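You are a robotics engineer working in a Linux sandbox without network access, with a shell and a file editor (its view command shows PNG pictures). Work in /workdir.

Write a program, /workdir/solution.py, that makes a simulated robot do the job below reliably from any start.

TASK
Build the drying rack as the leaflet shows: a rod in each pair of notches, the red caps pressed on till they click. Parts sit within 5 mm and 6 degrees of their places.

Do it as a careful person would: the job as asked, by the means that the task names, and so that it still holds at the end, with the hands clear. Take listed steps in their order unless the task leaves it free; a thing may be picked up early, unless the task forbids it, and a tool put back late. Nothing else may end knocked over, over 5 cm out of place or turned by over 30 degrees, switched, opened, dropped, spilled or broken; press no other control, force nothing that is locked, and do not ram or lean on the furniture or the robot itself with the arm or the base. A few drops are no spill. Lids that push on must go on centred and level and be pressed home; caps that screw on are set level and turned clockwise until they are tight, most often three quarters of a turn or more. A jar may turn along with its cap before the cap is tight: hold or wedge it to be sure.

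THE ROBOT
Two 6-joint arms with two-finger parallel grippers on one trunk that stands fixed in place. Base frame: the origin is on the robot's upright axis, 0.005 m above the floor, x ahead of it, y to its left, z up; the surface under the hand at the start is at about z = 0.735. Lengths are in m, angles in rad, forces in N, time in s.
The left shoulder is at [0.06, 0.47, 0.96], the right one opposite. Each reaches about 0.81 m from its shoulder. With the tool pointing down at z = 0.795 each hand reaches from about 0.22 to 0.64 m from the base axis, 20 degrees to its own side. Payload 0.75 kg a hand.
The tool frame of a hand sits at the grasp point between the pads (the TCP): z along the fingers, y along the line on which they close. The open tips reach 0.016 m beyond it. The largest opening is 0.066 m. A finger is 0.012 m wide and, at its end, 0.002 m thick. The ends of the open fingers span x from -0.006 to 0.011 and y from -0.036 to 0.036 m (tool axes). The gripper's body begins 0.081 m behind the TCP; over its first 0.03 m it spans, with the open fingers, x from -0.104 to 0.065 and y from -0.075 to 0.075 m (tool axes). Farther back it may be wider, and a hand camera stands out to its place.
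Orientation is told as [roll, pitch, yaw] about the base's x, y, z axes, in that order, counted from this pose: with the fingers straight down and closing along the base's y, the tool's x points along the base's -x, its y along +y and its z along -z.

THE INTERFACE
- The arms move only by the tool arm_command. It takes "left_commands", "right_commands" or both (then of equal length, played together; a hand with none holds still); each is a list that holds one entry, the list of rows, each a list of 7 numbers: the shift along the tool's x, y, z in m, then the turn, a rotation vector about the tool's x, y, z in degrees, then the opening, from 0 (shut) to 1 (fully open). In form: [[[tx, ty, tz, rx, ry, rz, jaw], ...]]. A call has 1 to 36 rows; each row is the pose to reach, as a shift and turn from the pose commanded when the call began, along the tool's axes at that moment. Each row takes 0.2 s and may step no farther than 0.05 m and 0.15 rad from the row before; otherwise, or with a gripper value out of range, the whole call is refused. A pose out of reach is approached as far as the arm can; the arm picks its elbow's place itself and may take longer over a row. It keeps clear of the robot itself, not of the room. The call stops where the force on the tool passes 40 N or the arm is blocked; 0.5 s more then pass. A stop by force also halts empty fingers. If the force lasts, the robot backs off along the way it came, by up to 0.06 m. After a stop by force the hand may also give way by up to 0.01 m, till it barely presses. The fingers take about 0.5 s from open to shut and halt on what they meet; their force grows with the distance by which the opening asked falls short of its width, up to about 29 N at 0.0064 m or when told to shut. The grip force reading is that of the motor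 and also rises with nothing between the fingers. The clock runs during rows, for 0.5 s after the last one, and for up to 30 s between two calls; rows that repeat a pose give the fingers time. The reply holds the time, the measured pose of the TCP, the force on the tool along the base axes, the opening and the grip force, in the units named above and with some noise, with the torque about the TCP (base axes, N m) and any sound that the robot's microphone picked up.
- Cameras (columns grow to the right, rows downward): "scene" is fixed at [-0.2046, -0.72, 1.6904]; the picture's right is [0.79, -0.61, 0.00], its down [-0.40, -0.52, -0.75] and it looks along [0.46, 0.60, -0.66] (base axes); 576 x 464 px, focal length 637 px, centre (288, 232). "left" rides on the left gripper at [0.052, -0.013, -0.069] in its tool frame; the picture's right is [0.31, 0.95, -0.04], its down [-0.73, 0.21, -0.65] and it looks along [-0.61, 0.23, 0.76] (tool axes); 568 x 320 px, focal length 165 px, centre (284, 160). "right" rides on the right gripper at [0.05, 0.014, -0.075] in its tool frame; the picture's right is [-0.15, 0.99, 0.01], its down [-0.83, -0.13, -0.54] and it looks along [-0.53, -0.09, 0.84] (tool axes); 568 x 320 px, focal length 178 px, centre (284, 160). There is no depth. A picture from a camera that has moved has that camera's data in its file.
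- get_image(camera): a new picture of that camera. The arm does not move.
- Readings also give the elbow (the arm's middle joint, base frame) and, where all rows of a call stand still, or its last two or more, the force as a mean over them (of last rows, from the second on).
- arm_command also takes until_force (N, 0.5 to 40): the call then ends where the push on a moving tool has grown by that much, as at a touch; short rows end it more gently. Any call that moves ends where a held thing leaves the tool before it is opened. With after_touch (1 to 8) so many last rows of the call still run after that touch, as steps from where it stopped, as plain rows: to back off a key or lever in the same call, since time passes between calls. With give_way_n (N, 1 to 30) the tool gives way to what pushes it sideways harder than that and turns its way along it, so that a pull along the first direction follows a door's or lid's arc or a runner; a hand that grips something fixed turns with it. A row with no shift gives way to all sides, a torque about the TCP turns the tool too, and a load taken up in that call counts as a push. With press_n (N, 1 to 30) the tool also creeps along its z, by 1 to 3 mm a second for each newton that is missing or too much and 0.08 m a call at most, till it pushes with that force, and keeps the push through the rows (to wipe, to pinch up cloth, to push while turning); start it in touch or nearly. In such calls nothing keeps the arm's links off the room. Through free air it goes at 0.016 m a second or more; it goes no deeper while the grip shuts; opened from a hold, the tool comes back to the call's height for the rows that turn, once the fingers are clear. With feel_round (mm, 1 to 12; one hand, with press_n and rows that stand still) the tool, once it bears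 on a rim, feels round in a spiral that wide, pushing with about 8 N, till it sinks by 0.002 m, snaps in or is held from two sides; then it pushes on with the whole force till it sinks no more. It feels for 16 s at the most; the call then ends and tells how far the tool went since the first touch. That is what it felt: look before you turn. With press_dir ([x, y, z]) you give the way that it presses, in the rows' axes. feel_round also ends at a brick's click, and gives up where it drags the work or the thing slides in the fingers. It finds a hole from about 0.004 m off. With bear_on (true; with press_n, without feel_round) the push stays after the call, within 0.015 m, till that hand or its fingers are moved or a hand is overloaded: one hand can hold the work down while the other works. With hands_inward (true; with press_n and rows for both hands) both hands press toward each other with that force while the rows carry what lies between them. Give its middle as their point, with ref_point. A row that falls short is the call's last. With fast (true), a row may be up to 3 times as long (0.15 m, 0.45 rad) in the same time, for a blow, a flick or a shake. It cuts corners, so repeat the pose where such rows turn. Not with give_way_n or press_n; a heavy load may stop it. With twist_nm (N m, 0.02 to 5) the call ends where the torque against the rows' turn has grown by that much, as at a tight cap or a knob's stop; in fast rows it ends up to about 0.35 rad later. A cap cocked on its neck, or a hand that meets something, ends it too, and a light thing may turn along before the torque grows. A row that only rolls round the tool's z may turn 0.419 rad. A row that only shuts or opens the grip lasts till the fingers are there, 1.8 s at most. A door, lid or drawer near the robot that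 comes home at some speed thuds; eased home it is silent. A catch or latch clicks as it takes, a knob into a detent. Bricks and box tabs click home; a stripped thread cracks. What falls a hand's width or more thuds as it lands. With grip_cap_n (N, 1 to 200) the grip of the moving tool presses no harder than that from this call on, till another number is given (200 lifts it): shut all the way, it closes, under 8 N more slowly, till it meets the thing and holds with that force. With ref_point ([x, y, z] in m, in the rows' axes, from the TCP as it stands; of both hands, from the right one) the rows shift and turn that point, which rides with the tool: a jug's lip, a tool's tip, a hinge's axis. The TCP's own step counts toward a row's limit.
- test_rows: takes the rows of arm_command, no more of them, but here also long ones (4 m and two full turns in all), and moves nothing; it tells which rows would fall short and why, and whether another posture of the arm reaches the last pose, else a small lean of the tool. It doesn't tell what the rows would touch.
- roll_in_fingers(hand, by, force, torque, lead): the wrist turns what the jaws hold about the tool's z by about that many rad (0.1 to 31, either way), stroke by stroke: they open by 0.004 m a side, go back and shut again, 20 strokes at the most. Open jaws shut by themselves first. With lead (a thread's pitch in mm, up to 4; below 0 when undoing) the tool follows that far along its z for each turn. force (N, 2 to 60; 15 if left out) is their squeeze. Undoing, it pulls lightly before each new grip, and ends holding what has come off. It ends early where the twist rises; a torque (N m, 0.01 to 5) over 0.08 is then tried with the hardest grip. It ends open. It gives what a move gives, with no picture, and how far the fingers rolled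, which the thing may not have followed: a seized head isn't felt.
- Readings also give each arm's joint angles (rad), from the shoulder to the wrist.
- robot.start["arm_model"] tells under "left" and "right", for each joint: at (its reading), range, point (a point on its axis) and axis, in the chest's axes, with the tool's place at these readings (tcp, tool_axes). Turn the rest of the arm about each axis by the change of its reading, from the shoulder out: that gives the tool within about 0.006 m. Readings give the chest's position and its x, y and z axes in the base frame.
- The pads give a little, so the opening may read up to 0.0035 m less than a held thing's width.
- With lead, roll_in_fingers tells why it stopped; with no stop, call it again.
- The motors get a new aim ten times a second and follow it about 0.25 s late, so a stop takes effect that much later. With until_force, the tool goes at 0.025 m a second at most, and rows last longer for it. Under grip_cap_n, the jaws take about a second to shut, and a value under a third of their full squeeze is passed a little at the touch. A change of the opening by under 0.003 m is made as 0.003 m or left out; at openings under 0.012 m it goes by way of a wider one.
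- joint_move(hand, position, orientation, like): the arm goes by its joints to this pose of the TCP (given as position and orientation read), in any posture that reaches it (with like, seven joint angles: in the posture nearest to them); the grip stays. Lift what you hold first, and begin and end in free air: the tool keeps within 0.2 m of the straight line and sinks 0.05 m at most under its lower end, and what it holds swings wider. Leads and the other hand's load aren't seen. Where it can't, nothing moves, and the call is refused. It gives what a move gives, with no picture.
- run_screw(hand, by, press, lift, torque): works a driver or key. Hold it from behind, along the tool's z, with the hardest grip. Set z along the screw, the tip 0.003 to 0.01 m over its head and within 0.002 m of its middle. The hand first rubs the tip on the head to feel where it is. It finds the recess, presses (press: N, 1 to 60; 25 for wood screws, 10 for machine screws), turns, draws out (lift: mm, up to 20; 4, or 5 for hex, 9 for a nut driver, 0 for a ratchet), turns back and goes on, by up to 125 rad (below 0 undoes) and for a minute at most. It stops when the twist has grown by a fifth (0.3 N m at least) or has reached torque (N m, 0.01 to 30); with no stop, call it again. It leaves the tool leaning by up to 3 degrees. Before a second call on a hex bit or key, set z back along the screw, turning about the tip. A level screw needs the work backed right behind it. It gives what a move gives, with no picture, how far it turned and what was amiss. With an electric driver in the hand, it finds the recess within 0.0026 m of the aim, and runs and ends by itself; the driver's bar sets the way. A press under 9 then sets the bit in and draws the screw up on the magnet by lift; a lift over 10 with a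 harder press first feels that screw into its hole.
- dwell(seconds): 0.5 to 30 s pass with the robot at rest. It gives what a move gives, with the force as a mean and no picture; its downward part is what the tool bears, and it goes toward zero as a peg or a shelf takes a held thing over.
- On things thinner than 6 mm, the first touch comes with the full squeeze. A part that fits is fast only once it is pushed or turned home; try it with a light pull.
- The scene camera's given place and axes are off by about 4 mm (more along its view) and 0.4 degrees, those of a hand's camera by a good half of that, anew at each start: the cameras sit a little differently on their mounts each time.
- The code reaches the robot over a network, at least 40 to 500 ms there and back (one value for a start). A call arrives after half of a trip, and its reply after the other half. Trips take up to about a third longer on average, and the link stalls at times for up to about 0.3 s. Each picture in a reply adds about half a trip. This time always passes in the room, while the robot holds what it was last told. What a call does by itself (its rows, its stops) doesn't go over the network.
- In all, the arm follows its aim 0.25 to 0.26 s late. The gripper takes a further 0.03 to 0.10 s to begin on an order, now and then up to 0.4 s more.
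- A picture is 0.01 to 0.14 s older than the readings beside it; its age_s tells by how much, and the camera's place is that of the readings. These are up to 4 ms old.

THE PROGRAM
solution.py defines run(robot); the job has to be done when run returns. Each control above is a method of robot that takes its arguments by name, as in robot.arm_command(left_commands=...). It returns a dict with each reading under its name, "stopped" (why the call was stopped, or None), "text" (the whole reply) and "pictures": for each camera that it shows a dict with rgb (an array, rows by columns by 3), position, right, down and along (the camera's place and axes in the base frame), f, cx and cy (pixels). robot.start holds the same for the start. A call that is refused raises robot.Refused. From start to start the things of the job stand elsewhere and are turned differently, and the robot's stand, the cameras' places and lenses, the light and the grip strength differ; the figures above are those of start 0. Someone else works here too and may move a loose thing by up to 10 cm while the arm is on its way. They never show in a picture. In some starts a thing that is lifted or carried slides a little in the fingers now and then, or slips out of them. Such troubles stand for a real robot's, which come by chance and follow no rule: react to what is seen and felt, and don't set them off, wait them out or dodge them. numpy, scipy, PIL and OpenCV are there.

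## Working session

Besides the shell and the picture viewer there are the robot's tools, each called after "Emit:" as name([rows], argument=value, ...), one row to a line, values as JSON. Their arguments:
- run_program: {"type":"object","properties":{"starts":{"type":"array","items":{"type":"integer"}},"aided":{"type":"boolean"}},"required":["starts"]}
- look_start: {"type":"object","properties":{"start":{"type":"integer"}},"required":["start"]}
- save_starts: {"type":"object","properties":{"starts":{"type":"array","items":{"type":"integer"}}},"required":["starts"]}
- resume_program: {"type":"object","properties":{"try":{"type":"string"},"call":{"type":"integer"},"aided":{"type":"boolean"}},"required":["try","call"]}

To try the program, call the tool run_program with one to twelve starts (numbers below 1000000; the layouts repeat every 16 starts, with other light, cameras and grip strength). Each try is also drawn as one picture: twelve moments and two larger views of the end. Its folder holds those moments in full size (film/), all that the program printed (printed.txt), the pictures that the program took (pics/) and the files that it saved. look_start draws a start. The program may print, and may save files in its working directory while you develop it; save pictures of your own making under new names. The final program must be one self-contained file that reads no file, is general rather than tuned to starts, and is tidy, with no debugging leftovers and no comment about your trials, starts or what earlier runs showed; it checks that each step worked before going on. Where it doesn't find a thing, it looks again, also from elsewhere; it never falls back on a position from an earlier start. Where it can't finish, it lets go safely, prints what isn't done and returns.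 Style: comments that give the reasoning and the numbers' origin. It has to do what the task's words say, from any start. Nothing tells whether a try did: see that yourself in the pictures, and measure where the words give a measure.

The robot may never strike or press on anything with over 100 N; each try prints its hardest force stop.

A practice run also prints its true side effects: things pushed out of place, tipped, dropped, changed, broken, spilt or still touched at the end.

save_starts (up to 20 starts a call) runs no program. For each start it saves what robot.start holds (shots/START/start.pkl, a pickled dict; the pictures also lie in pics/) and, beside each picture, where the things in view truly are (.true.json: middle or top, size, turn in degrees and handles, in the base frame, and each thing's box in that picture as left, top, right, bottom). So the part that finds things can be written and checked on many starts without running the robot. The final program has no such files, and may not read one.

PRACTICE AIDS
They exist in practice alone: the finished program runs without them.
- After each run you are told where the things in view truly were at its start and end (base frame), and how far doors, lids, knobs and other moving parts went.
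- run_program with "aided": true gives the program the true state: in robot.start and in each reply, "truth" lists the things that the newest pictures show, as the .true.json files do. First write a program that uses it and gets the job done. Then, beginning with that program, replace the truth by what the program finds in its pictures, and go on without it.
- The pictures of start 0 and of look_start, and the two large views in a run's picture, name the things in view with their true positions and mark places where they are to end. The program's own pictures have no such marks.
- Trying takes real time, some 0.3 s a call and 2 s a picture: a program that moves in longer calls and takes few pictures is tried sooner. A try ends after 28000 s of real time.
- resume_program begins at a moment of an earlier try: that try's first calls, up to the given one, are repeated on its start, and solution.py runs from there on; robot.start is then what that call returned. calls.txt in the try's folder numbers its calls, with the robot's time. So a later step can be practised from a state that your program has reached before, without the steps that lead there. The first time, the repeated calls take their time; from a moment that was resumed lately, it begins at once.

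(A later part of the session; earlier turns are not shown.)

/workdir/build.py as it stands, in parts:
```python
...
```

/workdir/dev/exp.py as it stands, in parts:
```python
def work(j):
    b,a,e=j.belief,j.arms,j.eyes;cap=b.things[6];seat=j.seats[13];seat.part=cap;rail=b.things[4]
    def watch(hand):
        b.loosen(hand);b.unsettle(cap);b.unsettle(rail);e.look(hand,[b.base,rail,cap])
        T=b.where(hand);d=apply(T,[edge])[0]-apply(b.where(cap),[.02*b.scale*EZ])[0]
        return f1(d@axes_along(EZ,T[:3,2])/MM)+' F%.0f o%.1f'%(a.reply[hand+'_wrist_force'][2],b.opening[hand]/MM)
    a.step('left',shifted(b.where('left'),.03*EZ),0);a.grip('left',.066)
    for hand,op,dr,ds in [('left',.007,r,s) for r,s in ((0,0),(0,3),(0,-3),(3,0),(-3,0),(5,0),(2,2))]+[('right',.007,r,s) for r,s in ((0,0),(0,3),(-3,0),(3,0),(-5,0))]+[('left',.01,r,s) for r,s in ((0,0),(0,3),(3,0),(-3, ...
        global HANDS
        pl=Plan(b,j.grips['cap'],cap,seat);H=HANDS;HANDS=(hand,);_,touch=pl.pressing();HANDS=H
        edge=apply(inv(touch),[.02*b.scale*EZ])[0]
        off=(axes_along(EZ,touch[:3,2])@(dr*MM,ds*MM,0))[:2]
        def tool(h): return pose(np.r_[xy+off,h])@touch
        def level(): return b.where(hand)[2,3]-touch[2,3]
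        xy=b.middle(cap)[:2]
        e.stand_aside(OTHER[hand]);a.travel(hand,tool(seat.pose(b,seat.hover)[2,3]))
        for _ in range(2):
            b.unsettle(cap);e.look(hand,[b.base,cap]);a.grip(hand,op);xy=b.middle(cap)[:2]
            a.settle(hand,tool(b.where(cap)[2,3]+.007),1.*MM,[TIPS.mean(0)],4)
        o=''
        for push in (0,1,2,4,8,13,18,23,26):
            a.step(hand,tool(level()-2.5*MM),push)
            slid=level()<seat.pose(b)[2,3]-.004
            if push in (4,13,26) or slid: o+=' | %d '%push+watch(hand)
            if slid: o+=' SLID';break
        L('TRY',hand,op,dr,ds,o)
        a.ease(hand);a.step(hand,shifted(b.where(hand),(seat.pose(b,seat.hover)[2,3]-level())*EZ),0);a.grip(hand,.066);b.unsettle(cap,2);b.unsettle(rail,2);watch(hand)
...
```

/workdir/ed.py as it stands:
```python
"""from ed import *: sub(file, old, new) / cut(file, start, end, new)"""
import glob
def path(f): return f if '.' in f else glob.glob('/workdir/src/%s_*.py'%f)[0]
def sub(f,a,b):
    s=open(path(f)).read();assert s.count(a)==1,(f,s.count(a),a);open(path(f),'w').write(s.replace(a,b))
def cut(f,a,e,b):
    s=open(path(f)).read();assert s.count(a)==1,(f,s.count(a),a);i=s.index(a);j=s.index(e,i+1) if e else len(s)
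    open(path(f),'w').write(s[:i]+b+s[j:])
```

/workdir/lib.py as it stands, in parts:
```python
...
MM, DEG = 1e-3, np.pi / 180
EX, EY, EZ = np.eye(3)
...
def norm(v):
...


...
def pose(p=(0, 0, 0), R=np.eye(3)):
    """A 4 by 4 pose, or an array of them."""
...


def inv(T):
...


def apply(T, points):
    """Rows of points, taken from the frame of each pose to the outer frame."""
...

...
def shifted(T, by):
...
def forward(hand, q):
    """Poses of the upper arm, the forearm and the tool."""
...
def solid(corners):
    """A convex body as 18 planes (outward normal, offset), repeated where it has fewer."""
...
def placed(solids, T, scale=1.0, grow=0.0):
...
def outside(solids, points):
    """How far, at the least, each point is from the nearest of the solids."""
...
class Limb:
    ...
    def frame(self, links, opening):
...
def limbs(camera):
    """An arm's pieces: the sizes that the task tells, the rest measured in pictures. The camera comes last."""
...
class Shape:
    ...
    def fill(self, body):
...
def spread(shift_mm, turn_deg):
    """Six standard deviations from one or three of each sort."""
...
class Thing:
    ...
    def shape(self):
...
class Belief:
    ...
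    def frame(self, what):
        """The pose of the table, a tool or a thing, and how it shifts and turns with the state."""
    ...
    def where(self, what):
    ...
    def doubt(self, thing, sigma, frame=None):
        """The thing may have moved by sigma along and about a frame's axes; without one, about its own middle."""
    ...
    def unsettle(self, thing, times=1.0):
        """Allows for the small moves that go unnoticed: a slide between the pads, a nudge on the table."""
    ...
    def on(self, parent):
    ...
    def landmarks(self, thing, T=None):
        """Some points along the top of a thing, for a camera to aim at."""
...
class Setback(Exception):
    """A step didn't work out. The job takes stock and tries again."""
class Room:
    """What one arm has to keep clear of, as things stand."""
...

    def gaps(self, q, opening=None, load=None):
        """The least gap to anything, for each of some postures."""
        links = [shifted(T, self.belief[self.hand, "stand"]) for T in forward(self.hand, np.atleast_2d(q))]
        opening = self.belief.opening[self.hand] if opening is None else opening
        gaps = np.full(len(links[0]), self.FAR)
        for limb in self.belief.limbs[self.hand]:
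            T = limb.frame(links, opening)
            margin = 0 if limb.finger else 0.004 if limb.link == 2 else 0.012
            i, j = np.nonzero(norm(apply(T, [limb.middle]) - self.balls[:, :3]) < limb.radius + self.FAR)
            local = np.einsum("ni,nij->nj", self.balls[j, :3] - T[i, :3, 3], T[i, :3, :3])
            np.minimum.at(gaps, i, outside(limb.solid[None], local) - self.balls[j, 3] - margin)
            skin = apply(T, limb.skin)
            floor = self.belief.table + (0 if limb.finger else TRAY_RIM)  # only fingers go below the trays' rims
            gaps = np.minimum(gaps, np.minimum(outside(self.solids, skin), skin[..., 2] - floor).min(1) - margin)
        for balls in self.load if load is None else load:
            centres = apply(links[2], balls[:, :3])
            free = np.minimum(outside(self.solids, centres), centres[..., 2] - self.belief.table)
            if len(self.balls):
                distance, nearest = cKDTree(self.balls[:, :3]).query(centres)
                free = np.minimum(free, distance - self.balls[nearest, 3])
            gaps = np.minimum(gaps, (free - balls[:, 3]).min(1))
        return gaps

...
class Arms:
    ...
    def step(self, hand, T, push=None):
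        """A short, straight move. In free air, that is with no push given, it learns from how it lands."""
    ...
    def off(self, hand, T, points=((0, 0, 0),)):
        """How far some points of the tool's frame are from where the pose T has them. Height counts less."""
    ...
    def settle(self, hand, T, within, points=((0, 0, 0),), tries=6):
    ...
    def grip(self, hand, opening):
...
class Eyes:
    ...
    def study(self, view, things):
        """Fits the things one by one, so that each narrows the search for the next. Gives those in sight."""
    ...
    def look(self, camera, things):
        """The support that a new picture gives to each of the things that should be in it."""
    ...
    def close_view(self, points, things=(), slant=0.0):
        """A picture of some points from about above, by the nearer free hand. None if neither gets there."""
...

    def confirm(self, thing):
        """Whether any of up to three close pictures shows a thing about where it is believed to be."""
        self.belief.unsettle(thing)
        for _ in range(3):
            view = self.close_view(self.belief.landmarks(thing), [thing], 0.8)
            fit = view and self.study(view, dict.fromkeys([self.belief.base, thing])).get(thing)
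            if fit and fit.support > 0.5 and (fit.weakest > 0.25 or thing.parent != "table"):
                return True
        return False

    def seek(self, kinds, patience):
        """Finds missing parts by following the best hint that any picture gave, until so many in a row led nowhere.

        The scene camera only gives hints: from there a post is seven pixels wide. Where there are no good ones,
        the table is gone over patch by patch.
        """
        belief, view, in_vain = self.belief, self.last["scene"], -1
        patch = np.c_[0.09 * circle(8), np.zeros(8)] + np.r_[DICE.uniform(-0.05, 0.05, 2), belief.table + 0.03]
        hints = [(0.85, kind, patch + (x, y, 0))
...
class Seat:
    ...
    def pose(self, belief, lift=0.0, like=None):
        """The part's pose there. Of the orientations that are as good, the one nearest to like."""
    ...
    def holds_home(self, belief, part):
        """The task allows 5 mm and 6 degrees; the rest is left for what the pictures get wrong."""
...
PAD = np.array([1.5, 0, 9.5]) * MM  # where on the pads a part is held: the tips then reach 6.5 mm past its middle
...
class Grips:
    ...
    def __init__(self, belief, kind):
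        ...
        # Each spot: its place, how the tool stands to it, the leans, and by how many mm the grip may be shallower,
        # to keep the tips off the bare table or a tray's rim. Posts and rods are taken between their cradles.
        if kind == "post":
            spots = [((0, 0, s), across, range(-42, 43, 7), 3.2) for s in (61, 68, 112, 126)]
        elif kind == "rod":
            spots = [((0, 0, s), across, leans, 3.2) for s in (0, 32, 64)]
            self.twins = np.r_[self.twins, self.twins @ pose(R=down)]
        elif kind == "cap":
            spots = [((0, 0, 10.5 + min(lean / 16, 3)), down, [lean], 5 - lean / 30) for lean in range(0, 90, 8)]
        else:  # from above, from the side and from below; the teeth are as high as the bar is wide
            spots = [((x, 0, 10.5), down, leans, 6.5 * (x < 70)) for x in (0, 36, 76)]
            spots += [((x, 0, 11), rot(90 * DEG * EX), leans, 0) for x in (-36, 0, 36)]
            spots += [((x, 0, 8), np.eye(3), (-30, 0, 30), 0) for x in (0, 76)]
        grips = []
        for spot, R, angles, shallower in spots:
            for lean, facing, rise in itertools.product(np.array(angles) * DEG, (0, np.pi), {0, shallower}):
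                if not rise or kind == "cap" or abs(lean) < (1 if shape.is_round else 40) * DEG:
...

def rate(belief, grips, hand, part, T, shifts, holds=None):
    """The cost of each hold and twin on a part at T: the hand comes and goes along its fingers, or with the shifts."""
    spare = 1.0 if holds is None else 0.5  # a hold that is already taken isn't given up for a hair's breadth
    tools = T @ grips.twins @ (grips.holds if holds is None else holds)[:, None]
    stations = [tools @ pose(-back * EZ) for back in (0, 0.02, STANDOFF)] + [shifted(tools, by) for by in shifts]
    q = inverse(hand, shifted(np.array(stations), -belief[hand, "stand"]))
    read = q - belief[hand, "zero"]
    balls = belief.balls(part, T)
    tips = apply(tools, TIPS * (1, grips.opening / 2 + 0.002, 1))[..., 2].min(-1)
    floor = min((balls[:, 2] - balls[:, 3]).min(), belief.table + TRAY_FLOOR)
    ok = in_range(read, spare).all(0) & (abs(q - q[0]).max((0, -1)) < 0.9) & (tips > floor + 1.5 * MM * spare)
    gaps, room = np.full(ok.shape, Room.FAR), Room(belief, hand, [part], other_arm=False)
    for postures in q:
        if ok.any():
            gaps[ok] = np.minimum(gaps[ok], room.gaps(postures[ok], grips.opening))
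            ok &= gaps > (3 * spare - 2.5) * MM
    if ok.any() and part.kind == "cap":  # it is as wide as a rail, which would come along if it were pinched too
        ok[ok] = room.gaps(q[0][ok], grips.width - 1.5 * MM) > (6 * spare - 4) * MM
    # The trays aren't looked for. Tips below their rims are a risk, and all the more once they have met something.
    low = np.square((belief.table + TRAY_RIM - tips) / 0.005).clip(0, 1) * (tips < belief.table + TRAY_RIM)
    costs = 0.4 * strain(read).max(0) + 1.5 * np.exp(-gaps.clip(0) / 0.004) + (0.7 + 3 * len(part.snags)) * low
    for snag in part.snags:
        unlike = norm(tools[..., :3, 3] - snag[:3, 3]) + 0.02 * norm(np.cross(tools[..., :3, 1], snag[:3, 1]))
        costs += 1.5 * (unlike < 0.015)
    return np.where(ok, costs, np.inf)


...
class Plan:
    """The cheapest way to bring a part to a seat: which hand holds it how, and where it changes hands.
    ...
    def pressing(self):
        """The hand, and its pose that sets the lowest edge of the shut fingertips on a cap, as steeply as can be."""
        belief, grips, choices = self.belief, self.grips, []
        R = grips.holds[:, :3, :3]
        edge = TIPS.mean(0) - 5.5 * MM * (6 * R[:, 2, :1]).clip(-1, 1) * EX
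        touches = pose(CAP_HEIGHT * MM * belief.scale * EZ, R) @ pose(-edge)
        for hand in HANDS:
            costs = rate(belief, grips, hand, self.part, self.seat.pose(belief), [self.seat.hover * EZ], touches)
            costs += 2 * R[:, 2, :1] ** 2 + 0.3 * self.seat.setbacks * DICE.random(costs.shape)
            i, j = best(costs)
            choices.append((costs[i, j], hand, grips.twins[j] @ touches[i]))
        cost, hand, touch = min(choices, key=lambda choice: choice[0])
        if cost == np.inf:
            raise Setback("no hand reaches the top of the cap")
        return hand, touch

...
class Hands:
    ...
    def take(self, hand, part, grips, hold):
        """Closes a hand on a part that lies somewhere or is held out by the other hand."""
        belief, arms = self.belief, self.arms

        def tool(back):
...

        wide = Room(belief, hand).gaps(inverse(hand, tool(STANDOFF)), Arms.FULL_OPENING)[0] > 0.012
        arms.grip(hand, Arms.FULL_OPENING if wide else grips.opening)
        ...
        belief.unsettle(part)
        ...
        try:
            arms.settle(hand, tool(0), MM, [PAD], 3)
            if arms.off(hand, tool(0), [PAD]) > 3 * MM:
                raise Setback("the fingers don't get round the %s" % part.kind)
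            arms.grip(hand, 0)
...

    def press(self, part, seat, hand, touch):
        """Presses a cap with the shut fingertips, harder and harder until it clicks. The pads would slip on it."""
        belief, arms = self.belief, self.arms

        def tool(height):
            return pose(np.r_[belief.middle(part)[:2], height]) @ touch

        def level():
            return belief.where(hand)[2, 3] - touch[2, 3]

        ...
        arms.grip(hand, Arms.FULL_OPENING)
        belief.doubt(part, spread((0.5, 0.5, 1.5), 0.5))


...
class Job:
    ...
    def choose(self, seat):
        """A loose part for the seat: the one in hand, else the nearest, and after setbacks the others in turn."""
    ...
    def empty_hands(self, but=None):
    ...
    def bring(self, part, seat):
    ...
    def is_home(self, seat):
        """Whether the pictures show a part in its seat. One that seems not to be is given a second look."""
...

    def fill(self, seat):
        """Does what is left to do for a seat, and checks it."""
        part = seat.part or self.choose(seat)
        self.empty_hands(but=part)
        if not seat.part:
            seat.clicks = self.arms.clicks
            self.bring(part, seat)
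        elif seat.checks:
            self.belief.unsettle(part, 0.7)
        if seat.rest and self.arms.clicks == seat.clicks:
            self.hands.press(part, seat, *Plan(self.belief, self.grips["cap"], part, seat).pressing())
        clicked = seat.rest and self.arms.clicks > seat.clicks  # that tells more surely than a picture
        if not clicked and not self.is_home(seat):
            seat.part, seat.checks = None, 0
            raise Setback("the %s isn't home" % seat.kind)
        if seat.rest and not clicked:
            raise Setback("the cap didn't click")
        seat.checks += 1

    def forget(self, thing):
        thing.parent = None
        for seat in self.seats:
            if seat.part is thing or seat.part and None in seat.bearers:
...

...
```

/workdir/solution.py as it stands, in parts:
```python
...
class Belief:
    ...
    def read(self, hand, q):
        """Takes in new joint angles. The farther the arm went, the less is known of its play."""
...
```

```bash
cd /workdir && ./lg 16 86 709 726; echo; ./lg 16 89 946 975 'travel'; grep -n "find.*cap " runs/016_start89/log.txt | head -12 | cut -c1-200; echo;  ./lg 16 91 988 1016 'travel'; grep -n "find.*cap " runs/016_start91/log.txt | head -12 | cut -c1-200
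```

```text
709 see v229 scene  base0 .66/363(0,0)
709 measured yell3 h [.1 -.1] aside .7 turn .3 sd [.3 1.0 .5 .7 1.0 .7] 
709 SEAT 13 cap [61.1 4.8 93.4] base [505.2 -44.8 744.9] -104.9 scale .9380
710 travel l stand_aside [40.2 55.6 102.2] q [.3 0 1.7 -.1 1.5 .2] off 1.0
710 TAKE right cap6 at[ 0  0 11] z[ .1  .2 -1. ] x[-.5 -.8 -.3] toolz [-.1 .2 -1.0]
712 travel r take [29.3 -46.1 82.4] q [-.1 .1 2.4 .3 .8 -2.3] off 2.8
713 see v230 right  cap6 .87/206(.9,.2)
715 step r z48.5 off [3.3 .3 -.7 .1 -.5 .1]  F [-.1 -.2 .7] o33.8
716 step r z47.3 off [1.9 -.6 .5 -.3 -.3 -.1]  F [-1.5 .1 0] o33.8
717 step r z50.1 off [-1.6 .3 -2.3 .3 .5 -.1]  F [.7 -.6 -1.1] o33.8
718 step r z47.6 off [.5 -.1 .2 -.1 -.2 -.1]  F [.4 .5 .4] o33.8
719 see v231 right  cap6 .84/230(.3,.3)
720 TEXT arm_command  stops so far: 1, the hardest at 43 N | stopped in row 3 (right hand): the force on the tool passed its limit at 43 N (the readings are from after th
720 SETBACK in step the right arm stopped: stopped in row 3 (right hand): the force on the tool passed its limit at 43 N (the readings are from after the stop); the comma
721 step r z33.8 off [.6 -.1 -2.1 0 -.1 -.3] push 0 F [-.1 -.5 -2.6] o33.8
722 step r z61.1 off [-1.8 .1 -5.3 .1 .9 -.7] push 0 F [-.7 .3 -2.8] o33.8
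723 step r z91.8 off [-1.6 -.4 -5.2 0 1.0 -.6] push 0 F [0 -.5 -1.3] o33.8
723 STOCK
725 travel r stand_aside [27.0 -58.2 103.5] q [-.5 -.4 2.1 0 1.5 -2.3] off 1.5
726 see v232 scene  base0 .67/659(.4,0)
726 see v232 scene  teal1 .41/197(.7,0) teal2 .21/163(.7,0) yell3 .69/449(.9,.1) yell4 .68/443(.7,.1) cap5 .81/65(.5,.1) cap6 .72/66(.5,0) cap7 .71/64(.5,0) cap8 .74/63(.
726 SEEK 3 missing []
726 SEAT 13 cap [61.0 4.8 93.4] base [504.8 -45.1 744.8] -104.9 scale .9379
726 TAKE right cap6 at[ 0  0 15] z[-. -. -1.] x[-1.   .3  . ] toolz [0 0 -1.0]

946 step r z231.0 off [-.7 -.4 -2.3 -.3 .3 -.1] push 8.0 F [3.5 2.5 12.7] o0.0
947 TEXT arm_command  heard: snap
947 step r z230.1 off [.1 .4 -1.6 0 .1 -.1] push 13.0 F [-1.9 -2.3 16.9] o0.0
948 step r z230.4 off [.8 .3 -.2 .3 -.2 -.1] push 0 F [-1.7 -2.0 -1.1] o0.0
949 step r z263.3 off [1.0 .7 2.1 .2 0 -.1] push 0 F [-3.9 -3.3 -1.4] o0.0
950 SEAT 15 cap [39.0 16.1 92.4] base [490.6 58.2 730.7] 101.3 scale .9580
950 TAKE right cap6 at[ 0  0 16] z[ .7  .2 -.7] x[-.6 -.2 -.7] toolz [.2 .7 -.7]
952 see v290 right  cap6 .00/147(0,0)
952 SETBACK in take the cap isn't where it was seen
952 STOCK
954 see v291 scene  base0 .79/702(.3,.1)
954 see v291 scene  teal1 .60/356(.3,.1) teal2 .62/227(.3,0) yell3 .65/477(.4,0) yell4 .62/472(.3,0) cap5 .88/79(1.5,0) cap6 .00/75(.3,0) cap7 .74/83(.7,.1) cap8 .76/77(.
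956 see v292 right  base0 .72/474(4.1,.4) cap6 .00/188(.7,.4)
958 see v293 right  cap6 .00/200(0,0)
960 see v294 right  cap6 .00/174(0,0)
960 FORGET cap6
960 find v291 cap  left [] .0s
963 see v295 left  base0 .76/936(1.4,.2) rod9 .71/249(.7,.3) rod11 .71/246(.8,.2) rod12 .76/245(.8,.2) post19 .88/55(1.3,.2) post20 .93/48(1.1,.2)
963 find v295 cap  left [] .1s
965 see v296 left  base0 .90/727(.6,.1) teal1 .76/763(.4,.2) teal2 .71/321(.8,.1) yell3 .75/300(.4,.2) yell4 .87/90(1.0,.1) rod12 .80/65(.4,.1) rod13 .73/469(.6,.2) rod14
965 find v296 cap  left [] .2s
968 see v297 right  base0 .76/638(2.7,.4) rod14 .56/27(1.9,.4)
968 find v297 cap  left [] .2s
968 SEEK 3 missing ['cap']
968 SEAT 15 cap [39.0 16.2 92.4] base [490.6 59.0 730.7] 101.2 scale .9581
970 find v298 cap  left [1.6] .1s
972 see v299 right 
972 find v299 cap cap6[54.7 -34.5 74.5] z[0 0 1.0] left [] .1s
972 SEEK 16 missing []
972 SETBACK in fill a cap had to be searched for
972 STOCK
974 see v300 scene  base0 .80/746(.3,0)
974 see v300 scene  teal1 .61/359(.2,.1) teal2 .63/231(.2,0) yell3 .65/476(.2,0) yell4 .62/472(.2,0) cap5 .87/79(.2,0) cap6 .81/73(1.1,0) cap7 .76/83(.3,.1) cap8 .75/77(.
974 SEEK 3 missing []
974 SEAT 15 cap [39.0 16.2 92.4] base [490.6 59.0 730.8] 101.2 scale .9582
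974 TAKE right cap6 at[ 0  0 16] z[ .7 -.2 -.7] x[-.6  .2 -.7] toolz [-.2 .7 -.7]
46:[  39    88]   find v14 cap  left [2.0 1.7 1.7] 0.2s
53:[  41   102]   find v15 cap cap5[35.1 -33.7 74.3] z[0.0 0.0 1.0] left [] 0.1s
60:[  43   112]   find v16 cap cap6[57.7 -39.6 74.2] z[0.0 -0.0 1.0] cap7[51.5 -37.1 74.3] z[-0.0 0.0 1.0] cap8[45.3 -36.0 74.4] z[-0.0 0.0 1.0] left [] 0.5s
1064:[ 960  1465]   find v291 cap  left [] 0.0s
1068:[ 963  1474]   find v295 cap  left [] 0.1s
1071:[ 965  1479]   find v296 cap  left [] 0.2s
1075:[ 968  1488]   find v297 cap  left [] 0.2s
1079:[ 970  1491]   find v298 cap  left [1.6] 0.1s
1082:[ 972  1496]   find v299 cap cap6[54.7 -34.5 74.5] z[-0.0 0.0 1.0] left [] 0.1s

988 step r z225.6 off [-.2 -.9 -1.8 -.3 .1 -.2] push 13.0 F [.5 -.1 17.7] o0.0
989 TEXT arm_command  heard: snap
989 step r z225.0 off [-.5 -.6 -1.9 -.2 .2 0] push 17.0 F [-.1 -.9 27.0] o0.0
990 step r z225.4 off [.2 0 -.4 -.1 -.1 -.1] push 0 F [-.8 .2 4.7] o0.0
991 step r z259.7 off [.8 .9 .6 0 .2 0] push 0 F [-.8 -.1 -2.4] o0.0
992 SEAT 15 cap [35.4 9.7 94.0] base [460.4 3.6 749.4] 105.4 scale .9415
992 TAKE right cap8 at[ 0  0 12] z[ .3  .6 -.8] x[-.4 -.7 -.6] toolz [.3 .6 -.8]
994 see v303 right  cap8 .00/151(0,0)
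994 SETBACK in take the cap isn't where it was seen
994 STOCK
996 see v304 scene  base0 .84/765(.2,0)
996 see v304 scene  teal1 .55/371(.3,0) teal2 .59/216(.2,0) yell3 .68/475(.2,0) yell4 .59/476(.2,.1) cap5 .86/80(.5,0) cap6 .80/75(1.0,.1) cap7 .81/81(.4,.1) cap8 .00/72(
998 see v305 right  cap8 .00/159(0,0)
1000 see v306 right  base0 .81/543(1.1,.2) cap8 .00/180(.3,.2)
1002 see v307 right  base0 .87/381(.7,.1) cap8 .00/175(.3,.1)
1002 FORGET cap8
1002 find v304 cap  left [] .0s
1005 see v308 left  base0 .64/1091(2.6,.4) teal1 .71/294(1.8,.5) rod9 .85/244(2.0,.5) rod10 .98/240(2.1,.4) rod11 .99/231(2.0,.4) rod12 .97/230(2.0,.5) rod13 .88/85(1.9,.
1005 find v308 cap  left [] .5s
1007 see v309 left  base0 .69/1113(1.8,.2) teal1 .59/116(1.8,.2) teal2 .34/116(1.9,.2) yell3 .60/163(1.7,.2) cap6 .65/125(.4,.3) rod14 .47/39(1.7,.2) rod15 .75/22(1.7,.2)
1007 find v309 cap  left [] .2s
1010 see v310 right  base0 .71/572(.3,0) teal2 .87/139(.3,.1) rod13 .99/321(.3,0) rod14 .96/348(.3,.1) rod15 .96/372(.4,.2) rod16 .75/436(.3,0) post18 .47/88(.6,.2)
1010 find v310 cap  left [] .0s
1010 SEEK 3 missing ['cap']
1010 SEAT 15 cap [35.5 9.7 94.0] base [460.5 3.6 749.3] 105.4 scale .9415
1012 find v311 cap  left [1.7] .1s
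1014 see v312 right 
1014 find v312 cap cap8[60.1 -34.7 76.3] z[0 0 1.0] left [] .2s
1014 SEEK 16 missing []
1014 SETBACK in fill a cap had to be searched for
1014 STOCK
1016 see v313 scene  base0 .84/768(.1,0)
1016 see v313 scene  teal1 .55/371(.1,0) teal2 .61/221(.1,0) yell3 .69/475(.1,0) yell4 .59/476(.1,0) cap5 .85/80(.1,0) cap6 .83/75(.2,0) cap7 .82/81(.1,.1) cap8 .87/71(.8
1016 SEEK 3 missing []
1016 SEAT 15 cap [35.5 9.7 94.0] base [460.5 3.7 749.3] 105.4 scale .9416
1016 TAKE right cap8 at[ 0  0 12] z[ .6  .2 -.8] x[-.7 -.2 -.6] toolz [.2 .6 -.8]
46:[  36    85]   find v14 cap  left [1.9 1.7 1.8] 0.2s
53:[  38    99]   find v15 cap cap5[46.4 -44.3 76.0] z[0.0 0.0 1.0] left [1.7] 0.3s
60:[  40   106]   find v16 cap cap6[53.1 -40.6 75.9] z[0.0 0.0 1.0] cap7[57.8 -39.3 75.9] z[-0.0 0.0 1.0] left [1.9] 0.3s
67:[  42   113]   find v17 cap cap8[67.0 -34.5 75.9] z[-0.0 -0.0 1.0] left [] 0.1s
1125:[1002  1696]   find v304 cap  left [] 0.0s
1129:[1005  1704]   find v308 cap  left [] 0.5s
1132:[1007  1711]   find v309 cap  left [] 0.2s
1136:[1010  1721]   find v310 cap  left [] 0.0s
1140:[1012  1727]   find v311 cap  left [1.7] 0.1s
1143:[1014  1732]   find v312 cap cap8[60.1 -34.7 76.3] z[-0.0 -0.0 1.0] left [] 0.2s
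```

```bash
cd /workdir && cat > e1.py <<'EOF'
from ed import *
sub('i','''spots = [((0, 0, 10.5 + min(lean / 16, 3)), down, [lean], 5 - lean / 30) for lean in range(0, 90, 8)]''',
'''spots = [((0, 0, 12 + min(lean / 14, 3)), down, [lean], 3.5 - lean / 40) for lean in range(0, 90, 8)]''')
sub('i','''def rate(belief, grips, hand, part, T, shifts, holds=None):''','''def pinch_gap(belief, grips, hand, part, tools):
    """How far the upper rails are from fingers that are shut on a part. A cap is no wider than a rail it stands on."""
    rails = [rail for rail in belief.on(belief.base) if rail.kind == "yellow rail" and part.kind == "cap"]
    gaps = np.full(len(tools), Room.FAR)
    for rail, limb in itertools.product(rails, (limb for limb in belief.limbs[hand] if limb.finger)):
        edges = apply(belief.where(rail), rail.shape.edges[:, :3] * belief.scale)
        edges = edges[np.argsort(norm(edges - tools[:, :3, 3].mean(0)))[:150]]
        finger = placed(limb.solid[None], limb.frame([pose()] * 3, grips.width - 3 * MM))
        gaps = np.minimum(gaps, outside(finger, apply(inv(tools), edges)).min(1))
    return gaps


def rate(belief, grips, hand, part, T, shifts, holds=None):''')
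sub('i','''    if ok.any() and part.kind == "cap":  # it is as wide as a rail, which would come along if it were pinched too
        ok[ok] = room.gaps(q[0][ok], grips.width - 1.5 * MM) > (6 * spare - 4) * MM
''','''    if ok.any():
        gaps[ok] = np.minimum(gaps[ok], pinch_gap(belief, grips, hand, part, tools[ok]) - 3 * MM * spare)
        ok &= gaps > least
''')
sub('i','''    gaps, room = np.full(ok.shape, Room.FAR), Room(belief, hand, [part], other_arm=False)
''','''    gaps, room = np.full(ok.shape, Room.FAR), Room(belief, hand, [part], other_arm=False)
    least = (3 * spare - 2.5) * MM
''')
sub('i','''            ok &= gaps > (3 * spare - 2.5) * MM
''','''            ok &= gaps > least
''')
sub('i','"""The hand, and its pose that sets the lowest edge of the shut fingertips on a cap, as steeply as can be."""','"""The hand, and its pose that sets the lowest edge of the fingertips on a cap, as steeply as can be."""')
sub('j','''            arms.settle(hand, tool(0), MM, [PAD], 3)
            if arms.off(hand, tool(0), [PAD]) > 3 * MM:
''','''            arms.step(hand, tool(0.006))  # the rest of the way slowly: a tray's rim may be in it
            arms.settle(hand, tool(0), MM, [PAD], 3)
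            for rise in (MM, 2 * MM, 3 * MM):
                if pinches():
                    arms.step(hand, shifted(tool(0), rise * EZ))
            if pinches() or arms.off(hand, tool(0), [PAD]) > 3 * MM:
''')
sub('j','''        wide = Room(''','''        def pinches():
            return pinch_gap(belief, grips, hand, part, belief.where(hand)[None])[0] < 2.5 * MM

        wide = Room(''')
cut('j','''    def press(self''','''        def tool(height):''','''    def press(self, part, seat, hand, touch):
        """Presses a cap with the fingertips, harder and harder until it clicks. The pads would slip on it.

        The tips stand 9 mm apart, just within its flat top: on a single point the post would lean away.
        """
        belief, arms = self.belief, self.arms

''')
sub('j','''        for _ in range(2):
            if self.eyes.look(hand, [belief.base, part]).get(part, 1) < 0.33:
                raise Setback("the cap isn't on its post", part)
            arms.grip(hand, 0)
''','''        belief.unsettle(part, 0.7)
        for _ in range(2):
            if self.eyes.look(hand, [belief.base, part]).get(part, 1) < 0.33:
                raise Setback("the cap isn't on its post", part)
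            arms.grip(hand, 0.009 * belief.scale)
''')
sub('j','''        belief.doubt(part, spread((0.5, 0.5, 1.5), 0.5))''','''        for thing in belief.on(belief.base):  # the posts have play in their sockets, and may lean anew
            belief.unsettle(thing, 0.7)''')
cut('k','''    def fill(self, seat):''','''    def forget(''','''    def fill(self, seat):
        """Does what is left to do for a seat, and checks it: by sight, or for a cap by its click."""
        belief, part = self.belief, seat.part or self.choose(seat)
        self.empty_hands(but=part)
        if part.parent is belief.base and seat.holds_home(belief, part):  # later pictures may have lifted a doubt
            seat.part = part
        if not seat.part:
            seat.clicks = self.arms.clicks
            self.bring(part, seat)
        elif seat.checks:
            belief.unsettle(part, 0.7)
        if seat.kind == "cap":
            if self.arms.clicks == seat.clicks:
                self.hands.press(part, seat, *Plan(belief, self.grips["cap"], part, seat).pressing())
            if self.arms.clicks == seat.clicks:
                raise Setback("the cap didn't click", part)
        elif not self.is_home(seat):
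            seat.part, seat.checks = None, 0
            raise Setback("the %s isn't home" % seat.kind, part)
        seat.checks += 1

''')
sub('f','''        links = [shifted(T, self.belief[self.hand, "stand"]) for T in forward(self.hand, np.atleast_2d(q))]
''','''        if len(q) > 300:  # in batches, to spare the memory
            return np.concatenate([self.gaps(half, opening) for half in np.array_split(q, 2)])
        links = [shifted(T, self.belief[self.hand, "stand"]) for T in forward(self.hand, np.atleast_2d(q))]
''')
sub('f','def gaps(self, q, opening=None, load=None):','def gaps(self, q, opening=None):')
sub('f','for balls in self.load if load is None else load:','for balls in self.load:')
cut('g','''    def confirm(self''','''    def seek(''','''    def confirm(self, thing):
        """Whether any of up to three close pictures shows a thing about where it is believed to be.

        One that is built in may be covered, so it stays booked unless a picture speaks plainly against it.
        """
        self.belief.unsettle(thing)
        built_in = thing.parent is self.belief.base
        least = 1
        for _ in range(3):
            view = self.close_view(self.belief.landmarks(thing), [thing], 0.8)
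            fit = view and self.study(view, dict.fromkeys([self.belief.base, thing])).get(thing)
            if fit and fit.support > 0.5 and (built_in or fit.weakest > 0.25):
                return True
            least = min(least, fit.support) if fit else least
        return built_in and least > 0.35

''')
EOF
python e1.py; grep -n "\.gaps(" src/*.py | grep -v "def " | cut -c1-150 | grep -E ",.*,.*\)" ; export OMP_NUM_THREADS=1; (/usr/bin/time -f %MkB python t_plan.py 0 1 2 3 4 5 6 7 > tmp/p1.txt 2>&1 &  python t_plan.py 8 9 10 11 12 13 14 15 > tmp/p2.txt 2>&1; wait); cat tmp/p1.txt tmp/p2.txt | awk -F'|' '{print $1, "|", $6, "|", $7}'; grep -c inf tmp/p?.txt
```

```text
src/f_motion.py:28:            return np.concatenate([self.gaps(half, opening) for half in np.array_split(q, 2)])
src/f_motion.py:53:        end_gaps, end_tools = self.gaps(ends), forward(hand, ends)[2]
src/g_looking.py:105:        cost += (Room(belief, hand).gaps(q) < 0.035) | (abs(abs(tools[:, 1, 3]) - 0.58) > 0.24)
src/i_plan.py:107:            gaps[ok] = np.minimum(gaps[ok], room.gaps(postures[ok], grips.opening))
src/i_plan.py:223:        keep = keep[Room(belief, giver, other_arm=False).gaps(q[keep]) > 0.035]
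src/i_plan.py:236:            if total[a, b] < np.inf and room.gaps(way, Arms.FULL_OPENING).min() > 0.03:
src/j_hands.py:46:        wide = Room(belief, hand).gaps(inverse(hand, tool(STANDOFF)), Arms.FULL_OPENING)[0] > 0.012
src/k_job.py:126:            arms.step(hand, ways[(room.gaps(q) + in_range(q, 0)).argmax()], 0)
bash: line 448: /usr/bin/time: No such file or directory |  | 
8 [ 0.56 -0.14]  |  r_r6.5 r1.6 r2.2 r1.6  |  lr3.6 lr3.7 l2.1 l1.8 38s
9 [0.49 0.06]  |  r1.8 r_l5.8 r1.6 r_l5.2  |  l1.6 l1.6 l1.5 l1.9 43s
10 [0.53 0.05]  |  r_r5.9 r_l5.6 r1.5 r2.1  |  l1.8 l1.9 l1.5 l1.5 37s
11 [0.46 0.  ]  |  r1.7 r_l5.8 r1.6 r1.7  |  l1.8 l1.9 l1.6 l1.4 47s
12 [0.52 0.  ]  |  r_l5.6 r1.5 r_l4.8 r1.4  |  l1.4 l1.5 l1.3 l1.2 39s
13 [0.57 0.03]  |  r_r6.1 r_l6.1 r1.6 r_r5.4  |  l1.9 l1.8 l1.7 l1.5 31s
14 [ 0.55 -0.03]  |  r_l7.3 r1.4 r3.8 r1.3  |  l1.8 l1.6 l1.4 l1.8 37s
15 [ 0.5  -0.12]  |  r4.4 r1.6 r1.8 r1.7  |  l2.6 l1.9 l1.7 l1.6 45s
tmp/p1.txt:0
tmp/p2.txt:0
```

```bash
cd /workdir && export OMP_NUM_THREADS=1; echo "print('MB',__import__('resource').getrusage(0).ru_maxrss//1000)" >> t_plan.py; (python t_plan.py 0 1 2 3 > tmp/p1.txt 2>&1 &  python t_plan.py 4 5 6 7 > tmp/p2.txt 2>&1; wait); cat tmp/p1.txt tmp/p2.txt | awk -F'|' '{print $1, "|", $6, "|", $7}'; grep -c inf tmp/p?.txt
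```

```text
0 [0.42 0.14]  |  r2.2 r_l5.7 r1.7 r_l5.4  |  l1.6 l1.7 l1.6 l1.7 55s
1 [0.52 0.03]  |  r_l5.6 r1.5 r_l5.0 r1.5  |  l1.5 l1.5 l1.3 l1.3 43s
2 [0.4  0.17]  |  r4.5 r_l5.8 r1.7 r_l5.5  |  l1.7 l1.8 l1.4 l1.4 56s
3 [ 0.48 -0.1 ]  |  r_l5.1 r1.3 r1.3 r1.2  |  l1.8 l1.5 l1.4 l1.7 46s
MB 155 |  | 
4 [ 0.52 -0.  ]  |  r_l5.7 r1.6 r_l5.0 r1.5  |  l1.5 l1.5 l1.2 l1.2 43s
5 [ 0.57 -0.06]  |  r_l7.9 r1.5 r2.0 r1.4  |  lr3.5 l1.8 l1.7 l1.3 32s
6 [ 0.51 -0.05]  |  r_l6.5 r1.8 r2.3 r1.7  |  l1.9 l1.8 l1.5 l1.3 43s
7 [ 0.48 -0.  ]  |  r1.7 r_l5.6 r1.6 r1.7  |  l1.9 l2.0 l1.8 l1.7 44s
MB 155 |  | 
tmp/p1.txt:0
tmp/p2.txt:0
```

```bash
cd /workdir && python build.py dev && python -c "import ast;ast.parse(open('solution.py').read())" && df -h /workdir | tail -1 && du -sh runs
```

```text
/dev/vda        252G   11G   71G  13% /
8.6G	runs
```

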